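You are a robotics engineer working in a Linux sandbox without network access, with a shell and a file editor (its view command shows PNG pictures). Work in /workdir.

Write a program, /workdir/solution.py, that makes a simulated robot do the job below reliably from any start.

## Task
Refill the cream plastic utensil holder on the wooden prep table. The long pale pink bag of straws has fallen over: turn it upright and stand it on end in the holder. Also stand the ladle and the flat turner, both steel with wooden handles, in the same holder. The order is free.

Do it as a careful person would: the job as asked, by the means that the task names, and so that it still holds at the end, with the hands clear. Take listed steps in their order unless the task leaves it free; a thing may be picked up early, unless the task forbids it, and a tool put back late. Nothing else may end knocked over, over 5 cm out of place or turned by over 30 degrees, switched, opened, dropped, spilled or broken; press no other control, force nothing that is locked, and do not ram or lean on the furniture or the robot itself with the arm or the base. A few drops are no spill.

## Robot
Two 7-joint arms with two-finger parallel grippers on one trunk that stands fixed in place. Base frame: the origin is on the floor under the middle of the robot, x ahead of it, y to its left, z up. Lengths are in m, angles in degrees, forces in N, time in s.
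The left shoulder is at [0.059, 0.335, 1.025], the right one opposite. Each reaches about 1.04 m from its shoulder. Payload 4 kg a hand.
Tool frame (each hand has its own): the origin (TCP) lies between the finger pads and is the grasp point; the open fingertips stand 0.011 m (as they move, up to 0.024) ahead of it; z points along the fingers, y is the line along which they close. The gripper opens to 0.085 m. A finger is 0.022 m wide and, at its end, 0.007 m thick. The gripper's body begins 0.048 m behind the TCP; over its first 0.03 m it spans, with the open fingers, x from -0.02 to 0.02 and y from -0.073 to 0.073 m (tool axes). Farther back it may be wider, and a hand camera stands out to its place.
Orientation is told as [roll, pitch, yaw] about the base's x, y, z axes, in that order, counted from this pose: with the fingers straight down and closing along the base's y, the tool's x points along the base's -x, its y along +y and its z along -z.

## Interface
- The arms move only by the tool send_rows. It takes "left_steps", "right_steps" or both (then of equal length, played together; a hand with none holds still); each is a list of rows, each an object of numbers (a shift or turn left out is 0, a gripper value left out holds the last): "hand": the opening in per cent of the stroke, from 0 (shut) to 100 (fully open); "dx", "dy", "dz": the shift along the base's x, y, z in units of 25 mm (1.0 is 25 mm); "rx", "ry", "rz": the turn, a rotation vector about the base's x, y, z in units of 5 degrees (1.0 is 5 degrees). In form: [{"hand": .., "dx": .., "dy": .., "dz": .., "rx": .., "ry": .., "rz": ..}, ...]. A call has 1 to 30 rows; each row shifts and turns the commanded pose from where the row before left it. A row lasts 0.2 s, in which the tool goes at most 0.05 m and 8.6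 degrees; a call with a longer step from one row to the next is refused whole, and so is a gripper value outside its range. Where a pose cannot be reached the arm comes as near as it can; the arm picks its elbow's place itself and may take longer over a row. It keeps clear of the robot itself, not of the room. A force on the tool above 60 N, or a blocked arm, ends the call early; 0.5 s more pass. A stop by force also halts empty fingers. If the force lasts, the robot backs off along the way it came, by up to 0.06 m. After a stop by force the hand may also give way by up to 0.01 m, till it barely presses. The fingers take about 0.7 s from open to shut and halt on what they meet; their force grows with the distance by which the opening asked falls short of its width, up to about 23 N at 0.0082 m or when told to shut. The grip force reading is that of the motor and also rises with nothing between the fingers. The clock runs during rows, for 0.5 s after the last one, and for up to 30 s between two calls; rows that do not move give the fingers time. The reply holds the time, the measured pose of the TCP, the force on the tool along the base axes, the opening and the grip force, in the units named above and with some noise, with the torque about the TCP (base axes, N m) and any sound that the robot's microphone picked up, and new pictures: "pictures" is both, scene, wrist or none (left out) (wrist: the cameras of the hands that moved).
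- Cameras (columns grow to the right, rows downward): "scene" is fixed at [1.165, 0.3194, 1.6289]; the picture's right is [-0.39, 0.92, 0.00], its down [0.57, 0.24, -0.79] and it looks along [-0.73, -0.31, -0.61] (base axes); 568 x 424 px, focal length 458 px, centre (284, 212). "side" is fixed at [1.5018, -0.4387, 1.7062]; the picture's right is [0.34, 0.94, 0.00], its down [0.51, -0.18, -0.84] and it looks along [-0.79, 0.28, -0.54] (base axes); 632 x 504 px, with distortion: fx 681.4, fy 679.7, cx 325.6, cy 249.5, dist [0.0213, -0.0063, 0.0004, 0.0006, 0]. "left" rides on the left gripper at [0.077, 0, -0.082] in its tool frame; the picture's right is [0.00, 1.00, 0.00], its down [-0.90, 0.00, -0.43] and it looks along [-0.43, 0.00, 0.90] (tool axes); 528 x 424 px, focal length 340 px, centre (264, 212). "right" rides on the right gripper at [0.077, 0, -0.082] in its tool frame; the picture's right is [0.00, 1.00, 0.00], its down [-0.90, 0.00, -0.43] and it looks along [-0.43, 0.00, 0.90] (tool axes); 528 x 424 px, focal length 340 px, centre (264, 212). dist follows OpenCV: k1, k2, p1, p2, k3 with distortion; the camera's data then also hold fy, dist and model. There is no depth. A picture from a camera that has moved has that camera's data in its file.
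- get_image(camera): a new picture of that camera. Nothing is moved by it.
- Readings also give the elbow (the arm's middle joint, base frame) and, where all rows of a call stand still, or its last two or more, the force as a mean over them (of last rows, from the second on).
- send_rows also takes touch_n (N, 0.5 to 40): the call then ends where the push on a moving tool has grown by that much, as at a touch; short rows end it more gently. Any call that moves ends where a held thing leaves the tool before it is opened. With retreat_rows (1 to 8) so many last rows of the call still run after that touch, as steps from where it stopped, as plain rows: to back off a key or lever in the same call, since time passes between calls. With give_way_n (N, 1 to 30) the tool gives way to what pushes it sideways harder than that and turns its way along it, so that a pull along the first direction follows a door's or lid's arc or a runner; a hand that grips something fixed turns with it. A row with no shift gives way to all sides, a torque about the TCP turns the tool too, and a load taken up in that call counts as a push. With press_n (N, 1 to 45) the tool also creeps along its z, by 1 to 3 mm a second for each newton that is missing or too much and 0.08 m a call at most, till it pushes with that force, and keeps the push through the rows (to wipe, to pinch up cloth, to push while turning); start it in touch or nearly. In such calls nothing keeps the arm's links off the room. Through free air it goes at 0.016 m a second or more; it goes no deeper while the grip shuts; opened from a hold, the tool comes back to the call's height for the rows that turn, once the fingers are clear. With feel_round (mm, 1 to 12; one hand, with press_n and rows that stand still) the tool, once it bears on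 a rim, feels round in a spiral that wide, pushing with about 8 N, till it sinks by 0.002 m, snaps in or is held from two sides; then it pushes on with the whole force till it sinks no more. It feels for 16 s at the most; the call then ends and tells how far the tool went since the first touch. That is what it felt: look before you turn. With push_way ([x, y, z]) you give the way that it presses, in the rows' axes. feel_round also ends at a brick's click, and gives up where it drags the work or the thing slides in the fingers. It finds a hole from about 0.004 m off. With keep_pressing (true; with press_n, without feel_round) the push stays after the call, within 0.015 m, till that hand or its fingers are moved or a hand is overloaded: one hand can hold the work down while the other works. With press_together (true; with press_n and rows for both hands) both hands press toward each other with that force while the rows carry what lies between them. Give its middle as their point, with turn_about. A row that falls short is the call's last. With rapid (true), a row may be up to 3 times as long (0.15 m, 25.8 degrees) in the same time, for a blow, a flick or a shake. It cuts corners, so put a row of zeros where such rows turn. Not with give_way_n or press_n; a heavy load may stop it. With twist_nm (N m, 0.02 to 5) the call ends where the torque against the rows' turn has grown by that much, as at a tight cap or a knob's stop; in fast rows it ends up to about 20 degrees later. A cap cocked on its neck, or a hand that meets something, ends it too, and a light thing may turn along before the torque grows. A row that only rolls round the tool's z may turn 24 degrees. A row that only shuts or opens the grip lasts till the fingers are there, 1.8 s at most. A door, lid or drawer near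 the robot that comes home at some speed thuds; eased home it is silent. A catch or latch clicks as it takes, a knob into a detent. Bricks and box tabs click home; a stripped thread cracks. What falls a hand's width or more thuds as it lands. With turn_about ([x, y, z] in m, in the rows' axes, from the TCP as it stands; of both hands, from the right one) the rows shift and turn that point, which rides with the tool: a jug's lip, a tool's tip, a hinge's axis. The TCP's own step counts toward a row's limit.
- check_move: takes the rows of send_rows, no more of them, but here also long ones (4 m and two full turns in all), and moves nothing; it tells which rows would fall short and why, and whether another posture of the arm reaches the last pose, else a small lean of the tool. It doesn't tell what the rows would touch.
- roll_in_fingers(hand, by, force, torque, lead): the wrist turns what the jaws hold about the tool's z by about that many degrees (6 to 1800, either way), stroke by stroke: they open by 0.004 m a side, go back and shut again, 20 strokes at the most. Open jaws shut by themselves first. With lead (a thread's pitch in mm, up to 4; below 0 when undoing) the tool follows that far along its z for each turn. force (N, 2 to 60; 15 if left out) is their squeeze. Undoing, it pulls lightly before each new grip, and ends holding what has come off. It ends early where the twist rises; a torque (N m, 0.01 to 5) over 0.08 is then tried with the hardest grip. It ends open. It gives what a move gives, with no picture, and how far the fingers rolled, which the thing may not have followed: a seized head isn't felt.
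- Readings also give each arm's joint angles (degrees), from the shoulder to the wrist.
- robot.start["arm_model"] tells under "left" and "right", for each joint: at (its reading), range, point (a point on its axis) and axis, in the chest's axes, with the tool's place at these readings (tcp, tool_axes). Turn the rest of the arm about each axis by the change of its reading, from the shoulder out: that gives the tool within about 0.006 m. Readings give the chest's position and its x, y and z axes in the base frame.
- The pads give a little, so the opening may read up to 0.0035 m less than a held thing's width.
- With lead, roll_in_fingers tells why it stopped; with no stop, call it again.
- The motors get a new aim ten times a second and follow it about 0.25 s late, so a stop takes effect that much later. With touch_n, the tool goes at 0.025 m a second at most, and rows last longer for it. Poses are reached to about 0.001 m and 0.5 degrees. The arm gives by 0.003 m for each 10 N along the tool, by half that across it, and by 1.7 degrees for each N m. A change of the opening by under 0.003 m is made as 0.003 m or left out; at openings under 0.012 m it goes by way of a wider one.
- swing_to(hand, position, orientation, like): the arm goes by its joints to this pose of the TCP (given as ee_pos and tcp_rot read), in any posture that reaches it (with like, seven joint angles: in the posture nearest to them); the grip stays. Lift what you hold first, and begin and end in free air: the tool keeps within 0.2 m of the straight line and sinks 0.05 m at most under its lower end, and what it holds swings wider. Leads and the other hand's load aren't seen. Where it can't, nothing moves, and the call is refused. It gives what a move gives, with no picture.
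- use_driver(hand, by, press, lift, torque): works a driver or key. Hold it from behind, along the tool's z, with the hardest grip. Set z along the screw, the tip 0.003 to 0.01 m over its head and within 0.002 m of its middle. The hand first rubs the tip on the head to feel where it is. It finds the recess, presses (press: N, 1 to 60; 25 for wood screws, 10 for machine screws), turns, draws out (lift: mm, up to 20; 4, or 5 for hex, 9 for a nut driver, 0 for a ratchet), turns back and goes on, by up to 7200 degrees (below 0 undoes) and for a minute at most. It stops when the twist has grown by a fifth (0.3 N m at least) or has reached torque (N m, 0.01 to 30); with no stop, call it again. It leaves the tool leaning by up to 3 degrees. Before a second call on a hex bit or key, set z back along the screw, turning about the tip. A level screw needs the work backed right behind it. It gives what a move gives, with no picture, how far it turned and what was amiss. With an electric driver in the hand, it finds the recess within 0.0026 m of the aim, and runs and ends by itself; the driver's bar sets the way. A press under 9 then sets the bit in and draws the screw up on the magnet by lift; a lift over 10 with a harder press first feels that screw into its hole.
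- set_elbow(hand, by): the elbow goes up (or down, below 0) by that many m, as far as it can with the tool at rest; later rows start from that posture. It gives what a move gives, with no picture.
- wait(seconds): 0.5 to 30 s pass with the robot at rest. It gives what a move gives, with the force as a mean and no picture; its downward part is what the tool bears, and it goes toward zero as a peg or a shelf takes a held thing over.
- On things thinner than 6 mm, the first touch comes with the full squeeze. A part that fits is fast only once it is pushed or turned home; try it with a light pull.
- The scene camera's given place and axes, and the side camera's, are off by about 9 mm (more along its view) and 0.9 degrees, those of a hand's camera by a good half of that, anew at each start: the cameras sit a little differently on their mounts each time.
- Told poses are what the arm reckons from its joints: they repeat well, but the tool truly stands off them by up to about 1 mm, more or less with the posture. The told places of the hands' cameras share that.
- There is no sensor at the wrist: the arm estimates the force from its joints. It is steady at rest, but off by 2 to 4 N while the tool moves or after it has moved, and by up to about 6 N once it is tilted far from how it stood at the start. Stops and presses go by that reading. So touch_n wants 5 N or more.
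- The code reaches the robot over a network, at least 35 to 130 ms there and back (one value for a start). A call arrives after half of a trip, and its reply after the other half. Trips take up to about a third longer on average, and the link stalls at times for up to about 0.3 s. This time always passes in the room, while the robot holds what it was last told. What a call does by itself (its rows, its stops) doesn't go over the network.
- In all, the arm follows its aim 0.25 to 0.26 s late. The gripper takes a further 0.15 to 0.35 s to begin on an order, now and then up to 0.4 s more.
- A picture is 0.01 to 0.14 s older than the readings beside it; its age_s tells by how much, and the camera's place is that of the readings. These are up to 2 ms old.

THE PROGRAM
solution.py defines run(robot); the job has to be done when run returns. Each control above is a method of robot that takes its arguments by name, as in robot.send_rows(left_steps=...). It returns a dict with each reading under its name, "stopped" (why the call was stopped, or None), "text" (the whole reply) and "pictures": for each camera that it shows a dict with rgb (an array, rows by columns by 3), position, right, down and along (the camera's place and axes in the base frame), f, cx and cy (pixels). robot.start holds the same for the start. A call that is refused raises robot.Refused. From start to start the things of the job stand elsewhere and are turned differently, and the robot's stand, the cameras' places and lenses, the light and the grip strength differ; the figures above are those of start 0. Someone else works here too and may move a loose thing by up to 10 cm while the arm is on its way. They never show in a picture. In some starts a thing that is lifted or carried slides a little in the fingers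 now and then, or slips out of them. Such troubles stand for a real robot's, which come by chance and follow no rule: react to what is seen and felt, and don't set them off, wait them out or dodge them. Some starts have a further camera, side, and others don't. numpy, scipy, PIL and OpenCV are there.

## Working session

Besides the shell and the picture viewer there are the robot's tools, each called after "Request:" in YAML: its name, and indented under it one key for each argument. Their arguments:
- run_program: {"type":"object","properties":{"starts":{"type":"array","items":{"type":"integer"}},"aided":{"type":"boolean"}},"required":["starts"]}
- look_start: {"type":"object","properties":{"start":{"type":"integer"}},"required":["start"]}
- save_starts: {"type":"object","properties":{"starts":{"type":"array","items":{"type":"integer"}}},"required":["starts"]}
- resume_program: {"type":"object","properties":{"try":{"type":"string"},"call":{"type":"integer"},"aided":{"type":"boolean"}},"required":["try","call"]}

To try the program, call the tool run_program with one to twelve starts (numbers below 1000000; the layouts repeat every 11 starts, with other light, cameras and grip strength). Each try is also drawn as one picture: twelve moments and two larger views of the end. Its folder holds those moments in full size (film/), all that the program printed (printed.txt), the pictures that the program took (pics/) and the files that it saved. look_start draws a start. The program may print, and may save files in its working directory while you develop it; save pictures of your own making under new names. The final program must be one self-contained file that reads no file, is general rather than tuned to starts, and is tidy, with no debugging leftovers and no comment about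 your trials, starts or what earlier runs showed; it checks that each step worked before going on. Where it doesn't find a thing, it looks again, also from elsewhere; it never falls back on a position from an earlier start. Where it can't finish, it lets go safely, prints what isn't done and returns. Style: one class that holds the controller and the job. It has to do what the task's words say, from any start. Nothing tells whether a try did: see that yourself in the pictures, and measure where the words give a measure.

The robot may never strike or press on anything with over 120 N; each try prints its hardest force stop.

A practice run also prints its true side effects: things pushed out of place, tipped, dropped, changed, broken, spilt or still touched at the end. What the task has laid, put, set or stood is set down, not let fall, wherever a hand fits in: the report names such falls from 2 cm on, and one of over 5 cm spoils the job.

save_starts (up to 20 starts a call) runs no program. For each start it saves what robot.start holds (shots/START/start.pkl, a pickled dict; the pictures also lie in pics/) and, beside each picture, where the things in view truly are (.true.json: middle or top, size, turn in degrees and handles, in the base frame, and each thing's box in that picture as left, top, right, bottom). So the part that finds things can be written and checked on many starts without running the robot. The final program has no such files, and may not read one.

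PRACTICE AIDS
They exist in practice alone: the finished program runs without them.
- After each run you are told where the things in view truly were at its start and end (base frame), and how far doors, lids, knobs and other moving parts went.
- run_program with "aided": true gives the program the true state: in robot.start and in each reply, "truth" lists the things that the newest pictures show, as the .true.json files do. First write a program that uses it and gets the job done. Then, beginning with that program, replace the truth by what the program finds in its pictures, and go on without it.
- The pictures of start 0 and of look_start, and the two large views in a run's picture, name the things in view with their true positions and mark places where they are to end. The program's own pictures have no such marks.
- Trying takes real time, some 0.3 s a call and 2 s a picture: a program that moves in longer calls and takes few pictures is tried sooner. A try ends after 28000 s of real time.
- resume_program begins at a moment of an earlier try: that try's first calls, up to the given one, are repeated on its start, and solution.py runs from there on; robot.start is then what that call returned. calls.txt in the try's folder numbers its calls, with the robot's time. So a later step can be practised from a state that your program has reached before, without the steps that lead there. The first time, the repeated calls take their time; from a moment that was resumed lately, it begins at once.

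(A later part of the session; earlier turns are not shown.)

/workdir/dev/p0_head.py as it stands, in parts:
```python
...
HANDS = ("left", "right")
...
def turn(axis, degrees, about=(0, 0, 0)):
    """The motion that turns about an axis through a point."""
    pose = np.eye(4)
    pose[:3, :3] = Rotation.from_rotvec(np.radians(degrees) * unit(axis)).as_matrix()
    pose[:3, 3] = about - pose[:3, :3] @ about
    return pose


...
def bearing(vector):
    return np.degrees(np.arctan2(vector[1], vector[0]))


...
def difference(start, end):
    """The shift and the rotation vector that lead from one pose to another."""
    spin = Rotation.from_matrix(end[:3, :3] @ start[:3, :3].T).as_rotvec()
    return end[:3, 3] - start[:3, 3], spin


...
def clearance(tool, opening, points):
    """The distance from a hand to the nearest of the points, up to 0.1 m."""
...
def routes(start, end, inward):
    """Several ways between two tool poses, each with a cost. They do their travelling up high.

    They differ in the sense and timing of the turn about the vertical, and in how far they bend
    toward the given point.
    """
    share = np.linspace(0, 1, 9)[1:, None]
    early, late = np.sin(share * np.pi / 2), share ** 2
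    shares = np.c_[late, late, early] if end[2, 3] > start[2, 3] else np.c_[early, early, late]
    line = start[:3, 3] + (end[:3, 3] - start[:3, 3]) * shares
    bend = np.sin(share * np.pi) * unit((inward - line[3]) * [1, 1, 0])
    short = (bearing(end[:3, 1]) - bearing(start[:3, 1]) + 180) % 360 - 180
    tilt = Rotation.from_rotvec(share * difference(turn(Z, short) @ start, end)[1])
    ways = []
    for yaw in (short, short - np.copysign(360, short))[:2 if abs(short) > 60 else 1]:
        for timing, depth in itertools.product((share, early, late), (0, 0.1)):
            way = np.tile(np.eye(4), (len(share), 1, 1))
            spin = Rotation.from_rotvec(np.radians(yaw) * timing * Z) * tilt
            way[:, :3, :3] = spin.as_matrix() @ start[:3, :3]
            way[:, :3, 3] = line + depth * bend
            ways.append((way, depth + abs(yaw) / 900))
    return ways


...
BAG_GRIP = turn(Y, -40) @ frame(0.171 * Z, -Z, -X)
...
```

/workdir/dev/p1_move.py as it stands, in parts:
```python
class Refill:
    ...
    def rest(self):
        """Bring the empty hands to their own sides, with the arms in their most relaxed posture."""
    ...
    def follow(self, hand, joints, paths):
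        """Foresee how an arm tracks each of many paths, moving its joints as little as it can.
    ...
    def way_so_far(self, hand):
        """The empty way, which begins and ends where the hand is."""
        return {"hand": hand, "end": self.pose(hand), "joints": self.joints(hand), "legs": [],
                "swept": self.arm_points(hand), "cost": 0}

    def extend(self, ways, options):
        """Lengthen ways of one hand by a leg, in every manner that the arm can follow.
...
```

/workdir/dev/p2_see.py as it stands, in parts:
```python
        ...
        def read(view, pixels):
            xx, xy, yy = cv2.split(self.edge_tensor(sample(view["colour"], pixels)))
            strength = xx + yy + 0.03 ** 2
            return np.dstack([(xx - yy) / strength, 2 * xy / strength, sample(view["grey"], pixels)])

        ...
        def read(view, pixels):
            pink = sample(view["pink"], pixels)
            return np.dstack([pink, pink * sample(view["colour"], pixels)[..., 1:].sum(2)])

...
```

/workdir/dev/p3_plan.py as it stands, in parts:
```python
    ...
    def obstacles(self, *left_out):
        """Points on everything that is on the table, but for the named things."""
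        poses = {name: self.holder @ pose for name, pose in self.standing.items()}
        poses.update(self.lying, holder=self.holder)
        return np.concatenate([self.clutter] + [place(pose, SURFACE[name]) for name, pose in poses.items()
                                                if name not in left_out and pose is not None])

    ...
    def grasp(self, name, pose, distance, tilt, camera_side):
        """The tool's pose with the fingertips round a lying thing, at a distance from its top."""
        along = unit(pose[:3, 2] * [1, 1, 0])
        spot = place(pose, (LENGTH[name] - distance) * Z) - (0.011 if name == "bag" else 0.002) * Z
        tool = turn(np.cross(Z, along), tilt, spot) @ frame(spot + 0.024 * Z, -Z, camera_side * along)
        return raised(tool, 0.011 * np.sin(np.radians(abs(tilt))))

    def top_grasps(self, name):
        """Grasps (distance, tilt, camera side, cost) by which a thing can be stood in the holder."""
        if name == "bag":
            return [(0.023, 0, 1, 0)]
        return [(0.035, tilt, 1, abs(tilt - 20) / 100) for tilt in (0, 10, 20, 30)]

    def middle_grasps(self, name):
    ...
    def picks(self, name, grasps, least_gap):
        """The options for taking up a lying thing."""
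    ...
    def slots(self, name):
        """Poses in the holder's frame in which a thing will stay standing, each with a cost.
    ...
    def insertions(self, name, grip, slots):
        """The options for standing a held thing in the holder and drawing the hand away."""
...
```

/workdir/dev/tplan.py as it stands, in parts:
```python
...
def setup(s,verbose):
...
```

```bash
cd /workdir && head -c 5000 runs/007_start0/printed.txt; ls runs/007_start0; cat > dev/t1.py <<'E'
from tplan import *
j=setup(0,False); j.rest()
j.standing['bag']=j.slots('bag')[0][0]; del j.lying['bag']
for n in ('ladle','turner'):
    for tilt in (0,10,20,30):
        t=j.grasp(n,j.lying[n],0.035,tilt,1); print(n,tilt,round(clearance(t,0.045,j.obstacles(n)),4))
E
cd dev; python3 t1.py
```

```text
grip right 0 0.0 17.1 [0.0, -0.6, 0.3]
grip right 100 0.0848 0.1 [-0.1, -0.5, 0.4]
right t 7.4 at [ 0.45   -0.3992  1.1999] err mm 0.8 deg 0.1 q [-45.3, 19.3, -56.3, 62.8, 16.7, 105.4, 175.1] F [-1.1, -1.0, -1.1] open 0.0848 0.0
left t 10.8 at [0.5802 0.2264 1.1087] err mm 0.5 deg 0.1 q [16.7, 36.8, -12.4, 47.2, 26.0, 104.8, 67.6] F [-1.2, 0.3, 1.3] open 0.0384 0.0
left t 13.6 at [0.5805 0.2265 0.8387] err mm 0.6 deg 0.2 q [16.0, 47.5, -10.7, 78.7, 28.8, 66.0, 51.6] F [-0.5, -0.5, -0.5] open 0.0384 0.1
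left t 15.4 at [0.5797 0.2274 0.8074] err mm 1.3 deg 0.2 q [16.3, 50.0, -10.0, 80.0, 29.7, 62.5, 50.0] F [0.0, 0.6, 0.9] open 0.0384 0.0
grip left 0 0.0181 23.1 [0.3, 0.0, 2.7]
     {'name': 'ladle', 'centre': [0.58, 0.342, 0.793], 'size': [0.284, 0.068, 0.026], 'yaw': 90.0, 'tilt': 0, 'foot_top_z': [0.78, 0.806]}
left t 19.1 at [0.5807 0.2276 0.8586] err mm 1.1 deg 0.2 q [15.6, 45.8, -11.1, 77.8, 28.2, 68.2, 52.9] F [0.3, 0.1, -0.3] open 0.0181 22.8
     {'name': 'ladle', 'centre': [0.581, 0.342, 0.843], 'size': [0.284, 0.068, 0.026], 'yaw': 90.0, 'tilt': 0, 'foot_top_z': [0.829, 0.857]}
left t 22.0 at [0.5793 0.2262 1.1581] err mm 1.0 deg 0.4 q [18.5, 38.6, -11.0, 34.5, 27.3, 114.6, 71.9] F [-0.6, -0.2, -1.0] open 0.0181 22.9
     {'name': 'ladle', 'centre': [0.578, 0.341, 1.144], 'size': [0.284, 0.068, 0.026], 'yaw': 90.0, 'tilt': 0, 'foot_top_z': [1.13, 1.157]}
left t 24.1 at [0.5652 0.2287 1.1718] err mm 173.7 deg 71.5 q [29.4, 39.0, 26.5, 31.8, 3.4, 117.4, 75.5] F [-0.4, 0.4, 0.0] open 0.0181 22.5
left t 28.2 at [0.4949 0.049  1.2927] err mm 1.1 deg 0.4 q [62.1, -2.9, 5.7, 94.2, 55.9, 53.6, -68.6] F [-3.2, -0.3, 3.0] open 0.0181 22.8
     {'name': 'ladle', 'centre': [0.494, 0.05, 1.177], 'size': [0.284, 0.068, 0.026], 'yaw': 169.0, 'tilt': 82, 'foot_top_z': [1.034, 1.319]}
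left t 31.2 at [0.494  0.0504 1.0612] err mm 1.4 deg 0.4 q [58.6, 10.7, 3.3, 126.7, 100.5, 40.9, -131.7] F [-3.2, -0.5, 2.2] open 0.0181 23.2
     {'name': 'ladle', 'centre': [0.493, 0.05, 0.945], 'size': [0.284, 0.068, 0.026], 'yaw': 175.0, 'tilt': 82, 'foot_top_z': [0.803, 1.088]}
STOPPED stopped in row 6 (left hand): the force on the tool changed by as much as was asked; the commanded pose now lies on the row's line, as far along as the tool got
left t 33.5 at [0.4964 0.0504 1.0385] err mm 6.6 deg 0.5 q [60.1, 13.7, 6.0, 129.0, 107.5, 40.6, -140.0] F [-3.2, 0.3, 2.9] open 0.0181 22.2
     {'name': 'ladle', 'centre': [0.494, 0.05, 0.923], 'size': [0.284, 0.068, 0.026], 'yaw': 174.0, 'tilt': 81, 'foot_top_z': [0.78, 1.065]}
grip left 50 0.0424 0.0 [-3.1, 0.3, 3.8]
     {'name': 'ladle', 'centre': [0.497, 0.049, 0.922], 'size': [0.284, 0.068, 0.026], 'yaw': 173.0, 'tilt': 81, 'foot_top_z': [0.78, 1.064]}
left t 37.1 at [0.4342 0.0596 1.0914] err mm 0.9 deg 0.2 q [66.4, 2.2, 1.0, 129.3, 87.7, 47.7, -122.6] F [-2.2, -1.3, 2.7] open 0.042 0.0
left t 39.0 at [0.4359 0.0597 1.3214] err mm 0.8 deg 0.4 q [65.3, -8.1, 0.1, 93.4, 55.6, 63.9, -68.8] F [-3.0, -0.7, 2.6] open 0.042 0.1
     {'name': 'ladle', 'centre': [0.497, 0.049, 0.922], 'size': [0.284, 0.068, 0.026], 'yaw': 173.0, 'tilt': 81, 'foot_top_z': [0.78, 1.064]}
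left t 41.9 at [0.4468 0.1995 1.2689] err mm 54.0 deg 22.0 q [35.2, 17.2, 29.4, 45.3, -9.2, 117.2, -2.0] F [1.0, -0.8, -0.7] open 0.042 0.1
left t 45.0 at [0.4693 0.2161 1.1087] err mm 1.0 deg 0.3 q [36.1, 21.1, 12.4, 72.5, 13.9, 95.2, 66.3] F [0.1, 0.1, 0.4] open 0.0379 0.1
left t 47.0 at [0.4702 0.2167 0.8386] err mm 0.2 deg 0.3 q [36.9, 37.1, 13.4, 101.0, 12.7, 52.0, 55.6] F [0.5, 0.8, 0.0] open 0.0379 0.1
left t 48.8 at [0.4694 0.2174 0.8083] err mm 0.9 deg 0.2 q [36.7, 40.3, 13.2, 102.4, 12.9, 47.7, 54.4] F [0.4, 0.5, 1.5] open 0.0379 0.1
grip left 0 0.0181 23.4 [0.1, 1.0, 0.7]
     {'name': 'turner', 'centre': [0.47, 0.34, 0.784], 'size': [0.3, 0.066, 0.009], 'yaw': 90.0, 'tilt': 1, 'foot_top_z': [0.778, 0.79]}
left t 52.0 at [0.4698 0.2162 0.859 ] err mm 0.8 deg 0.3 q [36.3, 35.0, 12.6, 100.0, 13.0, 55.0, 56.1] F [-1.0, 0.0, -1.1] open 0.0181 22.5
     {'name': 'turner', 'centre': [0.469, 0.339, 0.834], 'size': [0.3, 0.066, 0.009], 'yaw': 90.0, 'tilt': 1, 'foot_top_z': [0.827, 0.84]}
left t 55.0 at [0.4694 0.218  1.1595] err mm 1.7 deg 0.1 q [35.6, 21.0, 12.8, 63.2, 14.2, 104.0, 69.1] F [0.1, 1.1, -0.6] open 0.0181 23.0
     {'name': 'turner', 'centre': [0.469, 0.34, 1.135], 'size': [0.3, 0.066, 0.009], 'yaw': 90.0, 'tilt': 1, 'foot_top_z': [1.129, 1.141]}
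left t 56.8 at [0.4649 0.2262 1.1953] err mm 108.4 deg 59.4 q [39.2, 26.8, 30.8, 49.6, 4.1, 117.4, 61.1] F [0.5, -0.7, -1.7] open 0.0181 22.8
left t 60.8 at [0.4052 0.0628 1.3027] err mm 0.5 deg 0.2 q [17.6, -15.4, -43.7, 110.4, 68.2, 49.9, -89.8] F [-4.9, 0.0, 2.9] open 0.0181 23.2
     {'name': 'turner', 'centre': [0.442, 0.057, 1.183], 'size': [0.3, 0.066, 0.009], 'yaw': -9.0, 'tilt': 96, 'foot_top_z': [1.033, 1.332]}
left t 63.8 at [0.4053 0.0624 1.072 ] err mm 1.2 deg 0.2 q [32.1, 24.7, -58.3, 140.3, 101.6, 91.3, -150.7] F [-3.2, -0.1, 1.7] open 0.0181 22.9
    calls.txt
film
film.png
log.pkl
pics
printed.txt
solution.py
ladle 0 0.0483
ladle 10 0.0307
ladle 20 0.0087
ladle 30 0.0042
turner 0 0.027
turner 10 0.0039
turner 20 -0.0142
turner 30 -0.0263
```

```bash
cd /workdir && tail -c 2500 runs/007_start0/printed.txt; sed -n '/^def run/,$p' runs/007_start0/solution.py | head -60
```

```text
1, 'foot_top_z': [0.778, 0.79]}
left t 52.0 at [0.4698 0.2162 0.859 ] err mm 0.8 deg 0.3 q [36.3, 35.0, 12.6, 100.0, 13.0, 55.0, 56.1] F [-1.0, 0.0, -1.1] open 0.0181 22.5
     {'name': 'turner', 'centre': [0.469, 0.339, 0.834], 'size': [0.3, 0.066, 0.009], 'yaw': 90.0, 'tilt': 1, 'foot_top_z': [0.827, 0.84]}
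left t 55.0 at [0.4694 0.218  1.1595] err mm 1.7 deg 0.1 q [35.6, 21.0, 12.8, 63.2, 14.2, 104.0, 69.1] F [0.1, 1.1, -0.6] open 0.0181 23.0
     {'name': 'turner', 'centre': [0.469, 0.34, 1.135], 'size': [0.3, 0.066, 0.009], 'yaw': 90.0, 'tilt': 1, 'foot_top_z': [1.129, 1.141]}
left t 56.8 at [0.4649 0.2262 1.1953] err mm 108.4 deg 59.4 q [39.2, 26.8, 30.8, 49.6, 4.1, 117.4, 61.1] F [0.5, -0.7, -1.7] open 0.0181 22.8
left t 60.8 at [0.4052 0.0628 1.3027] err mm 0.5 deg 0.2 q [17.6, -15.4, -43.7, 110.4, 68.2, 49.9, -89.8] F [-4.9, 0.0, 2.9] open 0.0181 23.2
     {'name': 'turner', 'centre': [0.442, 0.057, 1.183], 'size': [0.3, 0.066, 0.009], 'yaw': -9.0, 'tilt': 96, 'foot_top_z': [1.033, 1.332]}
left t 63.8 at [0.4053 0.0624 1.072 ] err mm 1.2 deg 0.2 q [32.1, 24.7, -58.3, 140.3, 101.6, 91.3, -150.7] F [-3.2, -0.1, 1.7] open 0.0181 22.9
     {'name': 'turner', 'centre': [0.442, 0.056, 0.952], 'size': [0.3, 0.066, 0.009], 'yaw': -14.0, 'tilt': 97, 'foot_top_z': [0.802, 1.102]}
STOPPED stopped in row 6 (left hand): the force on the tool changed by as much as was asked; the commanded pose now lies on the row's line, as far along as the tool got
left t 66.0 at [0.4056 0.0621 1.0529] err mm 9.8 deg 0.6 q [36.3, 29.9, -55.3, 142.2, 103.2, 96.3, -156.5] F [-2.8, -1.1, 3.5] open 0.0181 22.8
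     {'name': 'turner', 'centre': [0.442, 0.056, 0.933], 'size': [0.3, 0.066, 0.009], 'yaw': -13.0, 'tilt': 97, 'foot_top_z': [0.784, 1.083]}
grip left 50 0.0424 0.1 [-2.8, -0.9, 3.3]
     {'name': 'turner', 'centre': [0.442, 0.055, 0.933], 'size': [0.3, 0.066, 0.009], 'yaw': -9.0, 'tilt': 97, 'foot_top_z': [0.784, 1.083]}
left t 69.4 at [0.3383 0.072  1.0885] err mm 0.8 deg 0.2 q [44.2, 20.6, -62.3, 141.4, 86.4, 97.2, -153.7] F [-4.2, -0.2, 2.6] open 0.0424 0.0
left t 71.5 at [0.3384 0.0722 1.3208] err mm 1.7 deg 0.2 q [32.2, -19.3, -41.0, 109.5, 64.4, 62.2, -88.3] F [-2.3, -0.1, 2.4] open 0.0424 0.0
     {'name': 'turner', 'centre': [0.442, 0.055, 0.933], 'size': [0.3, 0.066, 0.009], 'yaw': -9.0, 'tilt': 97, 'foot_top_z': [0.784, 1.083]}
left t 75.1 at [0.4288 0.2148 1.2616] err mm 42.7 deg 19.0 q [17.7, 15.2, 0.5, 48.3, 0.1, 117.5, -7.3] F [0.6, -0.2, 0.9] open 0.042 0.0
def run(robot):
    b=B(robot); h='left'
    H=tr(b.st,'utensil holder'); hc=np.array(H['centre']); hx=rot(Z,H['yaw'])@[1,0,0]; hy=np.cross(Z,hx)
    if hy[0]<0: hy=-hy
    if hx[1]<0: hx=-hx
    b.grip('right',0); b.grip('right',100)
    b.go('right',[0.45,-0.4,1.2],R0)
    T={n:tr(b.st,n) for n in ('ladle','turner')}
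    for n,L,lean,fy in (('ladle',0.284,8,0.008),('turner',0.30,-6,-0.018)):
        t=T[n]; a=-rot(Z,t['yaw'])@[1,0,0]; d=0.035
        g=np.array(t['centre'])+a*(L/2-d); g[2]=0.78+0.004+0.0215
        tilt=20
        zt=-Z*np.cos(np.radians(tilt))-a*np.sin(np.radians(tilt)); R=frame(zt,a); g=g*[1,1,0]+Z*(0.78+0.0285)+a*0.024*np.sin(np.radians(tilt))
        b.go(h,g+0.3*Z,R,hand=45); b.go(h,g+0.03*Z,R); b.go(h,g,R,step=0.01,touch_n=6); b.grip(h,0)
        def see():
            rep=b.shot('scene'); show(rep,(n,)); b.shot(h)
        see()
        b.go(h,g+0.05*Z,R,step=0.015); see()
        b.go(h,g+0.35*Z,R,step=0.03); see()
        To=frame(a,Z); foot=np.array(t['centre'])*[1,1,0]+0.784*Z-a*L/2
        gr=To.T@(g-foot); gR=To.T@R
        up=np.cos(np.radians(lean))*Z+np.sin(np.radians(lean))*hy
        Tn=frame(up,-hy); f=hc*[1,1,0]+0.784*Z+0.033*hx+fy*hy
        R2=Tn@gR; p2=f+Tn@gr
        Rm=rot(Z,80)@R
        b.go(h,[0.45,0.25,1.3],Rm)
        b.go(h,p2+0.25*Z,R2); see()
        b.go(h,p2+0.02*Z,R2,step=0.025); see()
        b.go(h,p2-0.01*Z,R2,step=0.005,touch_n=5); see()
        b.grip(h,50); see()
        p,R=b.pose(h); b.go(h,p-0.07*R[:,2]+0.02*Z,R,step=0.02); b.go(h,p-0.07*R[:,2]+0.25*Z,R); see()
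        b.go(h,[0.45,0.25,1.25],Rm)
    b.save()
```

View /workdir/runs/007_start0/film.png

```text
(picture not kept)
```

```bash
cd /workdir/dev && python3 - <<'E'
s=open('p3_plan.py').read()
s=s.replace("""        return [(0.035, tilt, 1, abs(tilt - 20) / 100) for tilt in (0, 10, 20, 30)]
""","""        return [(0.035, tilt, side, abs(tilt - 20) / 100 + 0.2 * (side < 0))
                for tilt, side in ((30, 1), (20, 1), (10, 1), (0, 1), (30, -1), (20, -1))]
""")
open('p3_plan.py','w').write(s)
E
time python3 tplan.py 0 1 2 3 4 5 6 7 8 9 10 | sed 's/np.float64//'
```

```text
start 0
   bag 6 ('right', (0.49), (0.023, 0, 1), 'head', 82, 'tilt', 35, [0.03, 0.0, 0.018], [0.09, 0.0, 1.0])
   ladle 0 None
   ladle 0 None
   ladle 180 ('left', (0.4), (0.085, 0, 1), 'head', 0, 'tilt', 0, [0.0, 0.06, 0.0], 0)
   ladle 0 None
   ladle 0 None
   ladle 180 ('left', (0.25), (0.085, 0, 1), 'head', 0, 'tilt', 0, [0.0, 0.03, 0.0], 0)
   ladle 0 None
   ladle 0 None
   ladle 179 ('left', (0.25), (0.085, 0, 1), 'head', 0, 'tilt', 0, [0.0, -0.03, 0.0], 0)
   turner 0 None
   turner 0 None
   turner 179 ('left', (0.53), (0.085, 0, 1), 'head', 0, 'tilt', 0, [0.0, 0.09, 0.0], 0)
   turner 0 None
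   turner 0 None
   turner 178 ('left', (0.23), (0.085, 0, 1), 'head', 0, 'tilt', 0, [0.0, 0.03, 0.0], 0)
   turner 0 None
   turner 0 None
   turner 179 ('left', (0.23), (0.085, 0, 1), 'head', 0, 'tilt', 0, [0.0, -0.03, 0.0], 0)
   clock 255 cpu 14.7 checks 75 ['bag']
start 1
   bag 6 ('right', (1.41), (0.023, 0, 1), 'head', 95, 'tilt', 35, [0.03, 0.0, 0.018], [0.09, 0.0, 1.0])
   bag 6 ('right', (0.12), None, 'head', 95, 'tilt', 35, [0.03, 0.0, 0.018], [0.09, 0.0, 1.0])
   ladle 0 None
   ladle 0 None
   ladle 89 ('left', (2.09), (0.05, 0, 1), 'head', 0, 'tilt', 0, [-0.03, 0.09, 0.0], 180)
   ladle 0 None
   ladle 0 None
   ladle 120 ('left', (0.46), (0.05, 0, -1), 'head', 0, 'tilt', 0, [0.0, 0.03, 0.0], 0)
   ladle 0 None
   ladle 0 None
   ladle 90 ('left', (0.53), (0.085, 0, -1), 'head', 0, 'tilt', 0, [0.03, 0.03, 0.0], 0)
   turner 0 None
   turner 180 ('left', (0.94), (0.085, -15, 1), 'head', -90, 'tilt', 15, [-0.03, 0.15, 0.0], 0)
   turner 0 None
   turner 0 None
   turner 150 ('left', (0.27), (0.085, 0, 1), 'head', 0, 'tilt', 0, [-0.03, 0.0, 0.0], 0)
   turner 0 None
   turner 0 None
   turner 180 ('left', (0.23), (0.085, 0, 1), 'head', 0, 'tilt', 0, [0.0, 0.03, 0.0], 0)
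   clock 274 cpu 14.5 checks 78 ['bag']
start 2
   bag 0 None
   bag 141 ('right', (1.72), (0.08, 0, -1), 'head', 0, 'tilt', 0, [0.0, -0.03, 0.0], 60)
   bag 6 ('right', (0.27), (0.023, 0, 1), 'head', 90, 'tilt', 35, [0.03, 0.0, 0.018], [0.09, 0.0, 1.0])
   bag 6 ('right', (0.57), None, 'head', 90, 'tilt', 35, [0.03, 0.0, 0.018], [0.09, 0.0, 1.0])
   ladle 0 None
   ladle 0 None
   ladle 180 ('left', (0.25), (0.085, 0, 1), 'head', 0, 'tilt', 0, [0.0, -0.03, 0.0], 0)
   ladle 0 None
   ladle 0 None
   ladle 180 ('left', (0.25), (0.085, 0, 1), 'head', 0, 'tilt', 0, [0.0, -0.03, 0.0], 0)
   ladle 0 None
   ladle 0 None
   ladle 180 ('left', (0.25), (0.085, 0, 1), 'head', 0, 'tilt', 0, [0.0, -0.03, 0.0], 0)
   turner 0 None
   turner 0 None
   turner 180 ('left', (0.28), (0.085, 0, -1), 'head', 0, 'tilt', 0, [0.0, 0.03, 0.0], 0)
   turner 0 None
   turner 0 None
   turner 180 ('left', (0.28), (0.085, 0, -1), 'head', 0, 'tilt', 0, [0.0, 0.03, 0.0], 0)
   turner 0 None
   turner 0 None
   turner 180 ('left', (0.23), (0.085, 0, -1), 'head', 0, 'tilt', 0, [0.0, -0.03, 0.0], 0)
   clock 282 cpu 17.7 checks 94 ['bag']
start 3
   bag 0 None
   bag 0 None
   bag 180 ('right', (0.24), (0.1, 0, 1), 'head', 0, 'tilt', 0, [0.0, 0.03, 0.0], 0)
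   bag 0 None
   bag 0 None
   bag 180 ('right', (0.24), (0.1, 0, 1), 'head', 0, 'tilt', 0, [0.0, 0.03, 0.0], 0)
   bag 0 None
   bag 0 None
   bag 180 ('right', (0.24), (0.1, 0, 1), 'head', 0, 'tilt', 0, [0.0, -0.03, 0.0], 0)
   ladle 0 None
   ladle 54 ('left', (0.8), (0.085, -15, 1), 'head', -91, 'tilt', 15, [0.0, 0.12, 0.0], 0)
   ladle 119 ('left', (0.02), (0.035, 20, 1), 'head', -69, 'tilt', 62, [0.024, -0.011, 0.001], [0.0, -0.14, 0.99])
   ladle 36 ('left', (0.02), None, 'head', -69, 'tilt', 62, [0.024, -0.011, 0.001], [0.0, -0.14, 0.99])
   turner 15 ('left', (0.61), (0.035, 0, 1), 'head', -69, 'tilt', 84, [-0.034, -0.019, 0.004], [0.0, -0.1, 0.99])
   TROUBLE turner the arm cannot go the planned way
   clock 208 cpu 6.5 checks 61 ['ladle']
start 4
   bag 0 None
   bag 196 ('right', (1.56), (0.1, 0, 1), 'head', 0, 'tilt', 0, [0.06, -0.03, 0.0], -90)
   bag 6 ('right', (0.03), (0.023, 0, 1), 'head', -34, 'tilt', 35, [0.03, 0.0, 0.018], [0.09, 0.0, 1.0])
   bag 6 ('right', (0.0), None, 'head', -34, 'tilt', 35, [0.03, 0.0, 0.018], [0.09, 0.0, 1.0])
   ladle 0 None
   ladle 23 ('left', (0.73), (0.035, 10, 1), 'head', -94, 'tilt', 72, [-0.024, -0.011, 0.001], [0.07, -0.12, 0.99])
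   ladle 18 ('left', (0.16), None, 'head', -109, 'tilt', 72, [-0.024, -0.01, 0.001], [0.04, -0.13, 0.99])
   turner 0 None
   turner 0 None
   turner 222 ('left', (1.05), (0.085, 0, 1), 'head', 0, 'tilt', 0, [0.06, 0.12, 0.0], 0)
   turner 28 ('left', (1.32), (0.035, 20, 1), 'head', -94, 'tilt', 76, [-0.034, 0.018, 0.004], [-0.05, 0.09, 0.99])
   turner 12 ('left', (0.48), None, 'head', -109, 'tilt', 76, [-0.034, 0.018, 0.004], [-0.03, 0.1, 0.99])
   clock 217 cpu 9.2 checks 63 ['bag', 'ladle', 'turner']
start 5
   bag 6 ('right', (0.54), (0.023, 0, 1), 'head', 41, 'tilt', 35, [-0.03, 0.0, 0.018], [-0.09, 0.0, 1.0])
   bag 6 ('right', (0.01), None, 'head', 41, 'tilt', 35, [-0.03, 0.0, 0.018], [-0.09, 0.0, 1.0])
   ladle 0 None
   ladle 0 None
   ladle 180 ('left', (0.3), (0.085, 0, -1), 'head', 0, 'tilt', 0, [-0.03, 0.0, 0.0], 0)
   ladle 0 None
   ladle 0 None
   ladle 180 ('left', (0.26), (0.085, 0, -1), 'head', 0, 'tilt', 0, [0.0, -0.03, 0.0], 0)
   ladle 0 None
   ladle 0 None
   ladle 180 ('left', (0.25), (0.085, 0, -1), 'head', 0, 'tilt', 0, [0.0, -0.03, 0.0], 0)
   turner 54 ('left', (0.31), (0.035, 20, 1), 'head', -79, 'tilt', 76, [0.034, -0.018, 0.004], [-0.05, -0.09, 0.99])
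   turner 24 ('left', (0.15), None, 'head', -64, 'tilt', 64, [0.029, 0.018, 0.004], [0.03, 0.1, 0.99])
   clock 212 cpu 8.2 checks 59 ['bag', 'turner']
start 6
   bag 0 None
   bag 0 None
   bag 180 ('right', (0.32), (0.1, 0, 1), 'head', 0, 'tilt', 0, [-0.03, 0.03, 0.0], 0)
   bag 0 None
   bag 0 None
   bag 180 ('right', (0.25), (0.1, 0, 1), 'head', 0, 'tilt', 0, [-0.03, 0.0, 0.0], 0)
   bag 0 None
   bag 0 None
   bag 180 ('right', (0.25), (0.1, 0, 1), 'head', 0, 'tilt', 0, [-0.03, 0.0, 0.0], 0)
   ladle 0 None
   ladle 60 ('left', (1.39), (0.085, 0, 1), 'head', 0, 'tilt', 0, [-0.06, 0.15, 0.0], 0)
   ladle 0 None
   ladle 0 None
   ladle 171 ('left', (1.2), (0.085, 0, 1), 'head', 0, 'tilt', 0, [-0.0, 0.0, 0.0], 180)
   ladle 3 None
   ladle 4 ('left', (1.14), (0.035, 10, 1), 'head', 53, 'tilt', 72, [-0.024, 0.011, 0.001], [-0.07, 0.12, 0.99])
   ladle 24 ('left', (0.0), None, 'head', 23, 'tilt', 72, [0.024, 0.011, 0.001], [0.0, 0.14, 0.99])
   turner 0 None
   turner 2 ('left', (1.32), (0.035, 0, 1), 'head', 38, 'tilt', 84, [-0.029, 0.018, 0.004], [-0.03, 0.1, 0.99])
   turner 12 ('left', (0.23), None, 'head', 23, 'tilt', 84, [-0.034, 0.019, 0.004], [0.0, 0.1, 0.99])
   turner 18 ('left', (0.21), None, 'head', 23, 'tilt', 84, [-0.034, 0.019, 0.004], [0.0, 0.1, 0.99])
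   clock 338 cpu 12.6 checks 82 ['ladle', 'turner']
start 7
   bag 0 None
   bag 0 None
   bag 180 ('right', (0.25), (0.1, 0, 1), 'head', 0, 'tilt', 0, [0.0, 0.03, 0.0], 0)
   bag 0 None
   bag 0 None
   bag 180 ('right', (0.25), (0.1, 0, 1), 'head', 0, 'tilt', 0, [-0.03, 0.0, 0.0], 0)
   bag 0 None
   bag 0 None
   bag 180 ('right', (0.25), (0.1, 0, 1), 'head', 0, 'tilt', 0, [0.0, 0.03, 0.0], 0)
   ladle 6 ('left', (0.8), (0.035, 0, 1), 'head', -82, 'tilt', 82, [0.024, -0.01, 0.001], [0.04, -0.13, 0.99])
   ladle 12 ('left', (0.54), None, 'head', -82, 'tilt', 82, [0.024, -0.01, 0.001], [0.04, -0.13, 0.99])
   turner 45 ('left', (0.28), (0.035, 20, 1), 'head', -82, 'tilt', 76, [-0.024, 0.018, 0.004], [-0.03, 0.1, 0.99])
   turner 49 ('left', (0.03), None, 'head', -97, 'tilt', 76, [-0.029, 0.019, 0.004], [0.0, 0.1, 0.99])
   clock 215 cpu 5.9 checks 60 ['ladle', 'turner']
start 8
   bag 0 None
   bag 0 None
   bag 184 ('right', (0.47), (0.1, 0, 1), 'head', 0, 'tilt', 0, [0.0, -0.0, 0.0], 60)
   bag 0 None
   bag 0 None
   bag 180 ('right', (0.18), (0.1, 0, 1), 'head', 0, 'tilt', 0, [0.0, 0.03, 0.0], 0)
   bag 0 None
   bag 0 None
   bag 162 ('right', (0.18), (0.1, 0, 1), 'head', 0, 'tilt', 0, [0.0, -0.03, 0.0], 0)
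   ladle 0 None
   ladle 0 None
   ladle 180 ('left', (0.73), (0.085, 0, 1), 'head', 0, 'tilt', 0, [-0.03, 0.12, 0.0], 0)
   ladle 0 None
   ladle 0 None
   ladle 180 ('left', (0.31), (0.085, 0, 1), 'head', 0, 'tilt', 0, [0.0, 0.03, 0.0], 0)
   ladle 0 None
   ladle 0 None
   ladle 180 ('left', (0.4), (0.05, 0, 1), 'head', 0, 'tilt', 0, [0.0, -0.03, 0.0], 0)
   turner 10 ('left', (1.03), (0.035, 0, 1), 'head', -103, 'tilt', 84, [0.034, -0.018, 0.004], [0.05, -0.09, 0.99])
   turner 14 ('left', (0.2), None, 'head', -118, 'tilt', 84, [0.024, -0.018, 0.004], [0.03, -0.1, 0.99])
   clock 267 cpu 13.1 checks 76 ['turner']
start 9
   bag 0 None
   bag 0 None
   bag 180 ('right', (0.5), (0.1, 0, 1), 'head', 0, 'tilt', 0, [-0.03, 0.03, 0.0], 30)
   bag 0 None
   bag 0 None
   bag 180 ('right', (0.22), (0.1, 0, 1), 'head', 0, 'tilt', 0, [-0.03, 0.0, 0.0], 0)
   bag 0 None
   bag 0 None
   bag 180 ('right', (0.21), (0.1, 0, 1), 'head', 0, 'tilt', 0, [-0.03, 0.0, 0.0], 0)
   ladle 0 None
   ladle 90 ('left', (1.01), (0.085, 0, 1), 'head', 0, 'tilt', 0, [-0.06, 0.06, 0.0], 0)
   ladle 87 ('left', (0.26), (0.035, 20, 1), 'head', -88, 'tilt', 62, [0.024, -0.01, 0.001], [0.04, -0.13, 0.99])
   turner 0 None
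   turner 0 None
   turner 180 ('left', (0.24), (0.085, 0, -1), 'head', 0, 'tilt', 0, [-0.03, 0.0, 0.0], 0)
   turner 0 None
   turner 0 None
   turner 180 ('left', (0.23), (0.085, 0, -1), 'head', 0, 'tilt', 0, [0.0, -0.03, 0.0], 0)
   turner 0 None
   turner 0 None
   turner 180 ('left', (0.23), (0.085, 0, -1), 'head', 0, 'tilt', 0, [0.0, -0.03, 0.0], 0)
   clock 291 cpu 11.1 checks 84 ['ladle']
start 10
   bag 0 None
   bag 0 None
   bag 180 ('right', (0.59), (0.1, 0, 1), 'head', 0, 'tilt', 0, [-0.06, -0.0, 0.0], -30)
   bag 0 None
   bag 0 None
   bag 180 ('right', (0.65), (0.1, 0, 1), 'head', 0, 'tilt', 0, [-0.03, -0.0, 0.0], 60)
   bag 6 ('right', (0.26), (0.023, 0, 1), 'head', 107, 'tilt', 35, [0.03, 0.0, 0.018], [0.09, 0.0, 1.0])
   ladle 0 None
   ladle 0 None
   ladle 0 None
   TROUBLE ladle there is no way to take the ladle
   turner 0 None
   turner 0 None
   turner 180 ('left', (0.3), (0.085, 0, 1), 'head', 0, 'tilt', 0, [-0.03, 0.03, 0.0], 0)
   turner 0 None
   turner 0 None
   turner 180 ('left', (0.23), (0.085, 0, 1), 'head', 0, 'tilt', 0, [-0.03, 0.0, 0.0], 0)
   turner 0 None
   turner 0 None
   turner 180 ('left', (0.23), (0.085, 0, 1), 'head', 0, 'tilt', 0, [0.0, 0.03, 0.0], 0)
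   clock 236 cpu 12.8 checks 68 ['bag']
real	2m6.944s
user	2m6.564s
sys	0m0.187s
```

```bash
cd /workdir/dev && cat > t1.py <<'E'
from tplan import *
s=int(sys.argv[1]); n=sys.argv[2]
j=setup(s,False); j.rest()
def why(hand,q,leg):
    low,high=j.arms[hand]['range'].T; out=[]
    for k,t in enumerate(leg):
        q2,room,sw=j.follow(hand,q[None],t[None,None]); q=q2[0]
        if room[0]<=2: return f'at {k} q={q.round()} err={np.linalg.norm(sw[0,-1]-t[:3,3]):.3f} z={sw[0,:3,2].min():.2f} r={np.linalg.norm(sw[0,:,:2],axis=1).min():.2f}'
    return f'ok q={q.round()}'
pk=j.picks(n,j.top_grasps(n),0.012); sl=j.slots(n)
for h in HANDS[::-1] if n=='bag' else HANDS[:1]:
    W=j.extend([j.way_so_far(h)],lambda _:pk); print(h,len(pk),len(W))
    seen=set()
    for w in W:
        kind=w['shape'],w['joints'][6]>0
        if kind in seen: continue
        seen.add(kind); print(w['shape'],w['joints'].round(),round(w['cost'],2))
        for poses,c,no in j.insertions(n,BAG_GRIP if n=='bag' else w['grip'],sl)[:int(sys.argv[3])]:
            print('  head',round(bearing(poses[1][:3,2])),'pitch',round(np.degrees(np.arcsin(-poses[1][2,2]))))
            for r,_ in routes(w['end'],poses[0],j.arms[h]['point'][1])[:int(sys.argv[4])]: print('      ',why(h,w['joints'],[*r,*poses[1:]]))
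    break
E
python3 t1.py 7 bag 2 12
```

```text
right 1 6
(0.023, 0, 1) [ 23.  25.  29.  75. -12.  83.  84.] 0.1
  head -7 pitch 55
       at 5 q=[ 48.  41.  44.  27.  -1. 117.   2.] err=0.007 z=1.34 r=0.28
       at 6 q=[ 37.  61.  32.   2.   4. 117.  -9.] err=0.191 z=1.23 r=0.38
       at 5 q=[ 30.  55.  43.   2. -13. 117. -14.] err=0.143 z=1.26 r=0.40
       at 5 q=[ 53.  33.  38.  41.   7. 117. -16.] err=0.011 z=1.37 r=0.25
       at 6 q=[ 42.  54.  41.   2.  -2. 117.  -3.] err=0.091 z=1.27 r=0.34
       at 6 q=[ 49.  44.  26.  16.  15. 117.  -7.] err=0.059 z=1.32 r=0.28
       at 2 q=[  5.  25.   7.  58. -16.  99. 175.] err=0.000 z=1.41 r=0.40
       at 2 q=[  8.  11.  13.  77. -15.  94. 175.] err=0.000 z=1.44 r=0.35
       at 1 q=[  4.  24.   6.  63. -11.  94. 175.] err=0.000 z=1.41 r=0.40
       at 1 q=[  6.  14.   9.  77. -11.  90. 175.] err=0.000 z=1.43 r=0.36
       at 4 q=[  8.  28.   8.  47. -27. 107. 175.] err=0.000 z=1.39 r=0.40
       at 4 q=[ 18.  14.  23.  68. -27. 103. 175.] err=0.000 z=1.43 r=0.34
  head 173 pitch 55
       at 2 q=[ 21.  35.  22.  42.  -7. 117. 110.] err=0.000 z=1.37 r=0.38
       at 4 q=[ 35.  25.  15.  52.   6. 117. 120.] err=0.031 z=1.40 r=0.31
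       at 3 q=[ 27.  36.  17.  36.   4. 117. 135.] err=0.022 z=1.37 r=0.36
       at 4 q=[ 38.  22.  11.  57.  12. 117. 134.] err=0.000 z=1.42 r=0.30
       at 2 q=[ 19.  35.  25.  41. -14. 117.  91.] err=0.008 z=1.37 r=0.39
       at 3 q=[ 28.  22.  23.  60.  -6. 117.  96.] err=0.000 z=1.41 r=0.33
       at 7 q=[  55.   55.   78.    2.  -28.  117. -175.] err=0.130 z=1.26 r=0.27
       at 6 q=[  62.   28.   19.   47.   23.  112. -175.] err=0.000 z=1.40 r=0.22
       at 5 q=[  66.   44.   88.   41.  -25.  117. -167.] err=0.001 z=1.32 r=0.20
       at 4 q=[  64.    6.   31.   78.   19.   93. -175.] err=0.000 z=1.44 r=0.29
       at 7 q=[  61.   44.   55.   33.  -11.  117. -175.] err=0.087 z=1.32 r=0.22
       at 6 q=[  56.   15.    1.   66.   30.   95. -175.] err=0.000 z=1.43 r=0.24
```

```bash
cd /workdir/dev && python3 - <<'E'
s=open('p0_head.py').read()
s=s.replace("""    tilt = Rotation.from_rotvec(share * difference(turn(Z, short) @ start, end)[1])
""","""    tilting = early if end[2, 2] > start[2, 2] else late
    tilt = Rotation.from_rotvec(tilting * difference(turn(Z, short) @ start, end)[1])
""")
open('p0_head.py','w').write(s)
E
python3 t1.py 7 bag 1 6; python3 t1.py 9 bag 1 6;  python3 t1.py 2 ladle 4 3 | head -70
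```

```text
right 1 6
(0.023, 0, 1) [ 23.  25.  29.  75. -12.  83.  84.] 0.1
  head -7 pitch 55
       at 5 q=[ 51.  42.  44.  29.   6. 117.   1.] err=0.000 z=1.34 r=0.27
       at 6 q=[ 38.  64.  30.   2.  12. 117.  -5.] err=0.208 z=1.20 r=0.38
       at 5 q=[ 39.  52.  47.   2.  -4. 117.  -9.] err=0.104 z=1.28 r=0.35
       at 5 q=[ 54.  35.  36.  39.  12. 117. -16.] err=0.020 z=1.37 r=0.25
       at 6 q=[ 43.  55.  39.   2.   5. 117.  -1.] err=0.094 z=1.26 r=0.33
       at 6 q=[ 50.  45.  21.  16.  23. 117.  -7.] err=0.061 z=1.32 r=0.28
right 1 6
(0.023, 0, 1) [ 24.  33.  29.  61. -15.  89.  80.] 0.58
  head -13 pitch 55
       at 4 q=[ 40.  46.  47.  20.  -4. 117.  14.] err=0.000 z=1.31 r=0.33
       at 5 q=[ 46.  45.  45.  22.   3. 117.   1.] err=0.040 z=1.32 r=0.30
       at 4 q=[ 28.  56.  49.   2. -15. 117.  -6.] err=0.092 z=1.26 r=0.41
       at 4 q=[ 51.  37.  50.  41.   1. 116.  -3.] err=0.000 z=1.36 r=0.27
       at 5 q=[ 38.  51.  44.   4.  -2. 117.  16.] err=0.037 z=1.29 r=0.35
       at 6 q=[ 48.  36.  36.  50.   5. 114.  -1.] err=0.143 z=1.36 r=0.27
left 6 17
(0.035, 0, 1) [ 25.  32.  28.  64. -14.  87.  90.] 0.3
  head 0 pitch -13
       at 5 q=[ 62.  71.  57.   9.  49. 117.  19.] err=0.005 z=1.16 r=0.26
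       at 5 q=[ 72.  55.  32.  45.  68. 117.  -3.] err=0.004 z=1.23 r=0.18
       at 4 q=[ 60.  66.  61.  18.  37. 117.  14.] err=0.008 z=1.19 r=0.26
  head 180 pitch 8
       at 0 q=[ 16.  49.  24.  25. -17. 117.  96.] err=0.038 z=1.30 r=0.44
       at 0 q=[ 19.  40.  25.  43. -13. 115. 100.] err=0.000 z=1.35 r=0.40
       at 0 q=[ 17.  48.  23.  25. -14. 117. 102.] err=0.036 z=1.30 r=0.44
  head 15 pitch -13
       at 4 q=[ 50.  72.  63.   2.  38. 117.  39.] err=0.064 z=1.15 r=0.33
       at 4 q=[ 70.  55.  48.  45.  48. 117.  13.] err=0.010 z=1.26 r=0.19
       at 3 q=[ 44.  69.  62.   2.  26. 117.  30.] err=0.089 z=1.17 r=0.35
  head -165 pitch 8
       at 0 q=[ 14.  48.  23.  27. -20. 117.  95.] err=0.032 z=1.31 r=0.45
       at 0 q=[ 17.  39.  24.  44. -17. 115.  99.] err=0.000 z=1.35 r=0.41
       at 0 q=[ 14.  48.  22.  26. -19. 117. 100.] err=0.036 z=1.30 r=0.45
(0.035, 10, 1) [28. 33. 24. 61. -3. 89. 82.] 0.33
  head 0 pitch -3
       at 5 q=[ 51.  74.  61.   2.  48. 117.  35.] err=0.084 z=1.13 r=0.32
       at 5 q=[ 66.  66.  45.  21.  61. 117.  13.] err=0.050 z=1.19 r=0.23
       at 4 q=[ 49.  69.  60.   2.  38. 117.  25.] err=0.069 z=1.17 r=0.33
  head 180 pitch 18
       at 0 q=[ 21.  49.  21.  24.  -4. 117.  96.] err=0.035 z=1.30 r=0.42
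       at 1 q=[ 20.  58.  21.   2.   2. 117. 113.] err=0.185 z=1.24 r=0.45
       at 0 q=[ 22.  47.  20.  28.  -2. 117. 102.] err=0.019 z=1.31 r=0.41
  head 15 pitch -3
       at 4 q=[ 43.  77.  67.   2.  42. 117.  49.] err=0.118 z=1.12 r=0.37
       at 4 q=[ 62.  63.  53.  27.  48. 117.  25.] err=0.072 z=1.21 r=0.24
       at 2 q=[ 51.  55.  50.  28.  23. 117.  22.] err=0.005 z=1.26 r=0.29
  head -165 pitch 18
       at 0 q=[ 18.  48.  20.  25.  -8. 117.  94.] err=0.034 z=1.30 r=0.43
       at 1 q=[ 10.  70.  16.   2. -11. 117. 101.] err=0.264 z=1.17 r=0.52
       at 0 q=[ 19.  47.  19.  26.  -6. 117.  99.] err=0.026 z=1.31 r=0.43
(0.035, 20, -1) [ 45.  42.  55.  59. -13.  94. -90.] 0.79
  head 0 pitch 7
       at 2 q=[  81.   51.   87.   68.    2.   77. -146.] err=0.000 z=1.29 r=0.12
       at 1 q=[  90.   33.   85.   88.    6.   68. -133.] err=0.000 z=1.37 r=0.12
       at 3 q=[  43.   67.   87.    2.    1.  117. -157.] err=0.098 z=1.18 r=0.36
  head 180 pitch 28
       at 0 q=[ 32.  51.  48.  27. -14. 117. -76.] err=0.030 z=1.28 r=0.38
       at 1 q=[ 34.  51.  47.  23.  -3. 117. -58.] err=0.103 z=1.29 r=0.37
       at 0 q=[ 35.  49.  48.  33. -11. 117. -70.] err=0.002 z=1.30 r=0.36
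  head 15 pitch 7
       at 3 q=[  48.   69.   87.    2.    8.  117. -142.] err=0.074 z=1.17 r=0.33
       at 1 q=[  81.   41.   82.   78.    5.   80. -132.] err=0.000 z=1.34 r=0.12
       at 2 q=[  42.   66.   81.    2.   -2.  117. -147.] err=0.096 z=1.19 r=0.36
  head -165 pitch 28
       at 0 q=[ 29.  51.  47.  25. -18. 117. -78.] err=0.037 z=1.29 r=0.39
       at 1 q=[ 21.  56.  42.   2. -16. 117. -67.] err=0.181 z=1.25 r=0.45
       at 0 q=[ 31.  49.  47.  30. -15. 117. -73.] err=0.017 z=1.30 r=0.38
(0.035, 30, -1) [ 50.  47.  59.  56.  -9.  96. -92.] 1.21
  head 0 pitch 17
       at 4 q=[  49.   71.   98.    2.    6.  117. -154.] err=0.078 z=1.16 r=0.33
       at 1 q=[  84.   42.   85.   80.    4.   78. -131.] err=0.000 z=1.33 r=0.11
       at 2 q=[  55.   62.   84.   26.   -2.  117. -150.] err=0.006 z=1.22 r=0.29
  head 180 pitch 38
       at 0 q=[ 38.  53.  53.  30.  -7. 117. -74.] err=0.011 z=1.28 r=0.35
       at 1 q=[ 44.  48.  52.  37.   4. 117. -56.] err=0.039 z=1.30 r=0.31
       at 1 q=[ 34.  59.  50.   5.   1. 117. -46.] err=0.096 z=1.24 r=0.39
  head 15 pitch 17
       at 2 q=[  55.   65.   83.   26.    4.  117. -139.] err=0.006 z=1.20 r=0.29
       at 3 q=[  65.   68.   92.   40.   14.  117. -143.] err=0.018 z=1.17 r=0.24
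       at 1 q=[  50.   60.   76.   28.   -5.  117. -135.] err=0.012 z=1.23 r=0.31
  head -165 pitch 38
       at 0 q=[ 35.  52.  52.  28. -11. 117. -77.] err=0.023 z=1.28 r=0.37
       at 1 q=[ 35.  51.  49.  22.  -5. 117. -59.] err=0.102 z=1.29 r=0.37
       at 0 q=[ 38.  50.  51.  34.  -9. 116. -72.] err=0.000 z=1.29 r=0.35
```

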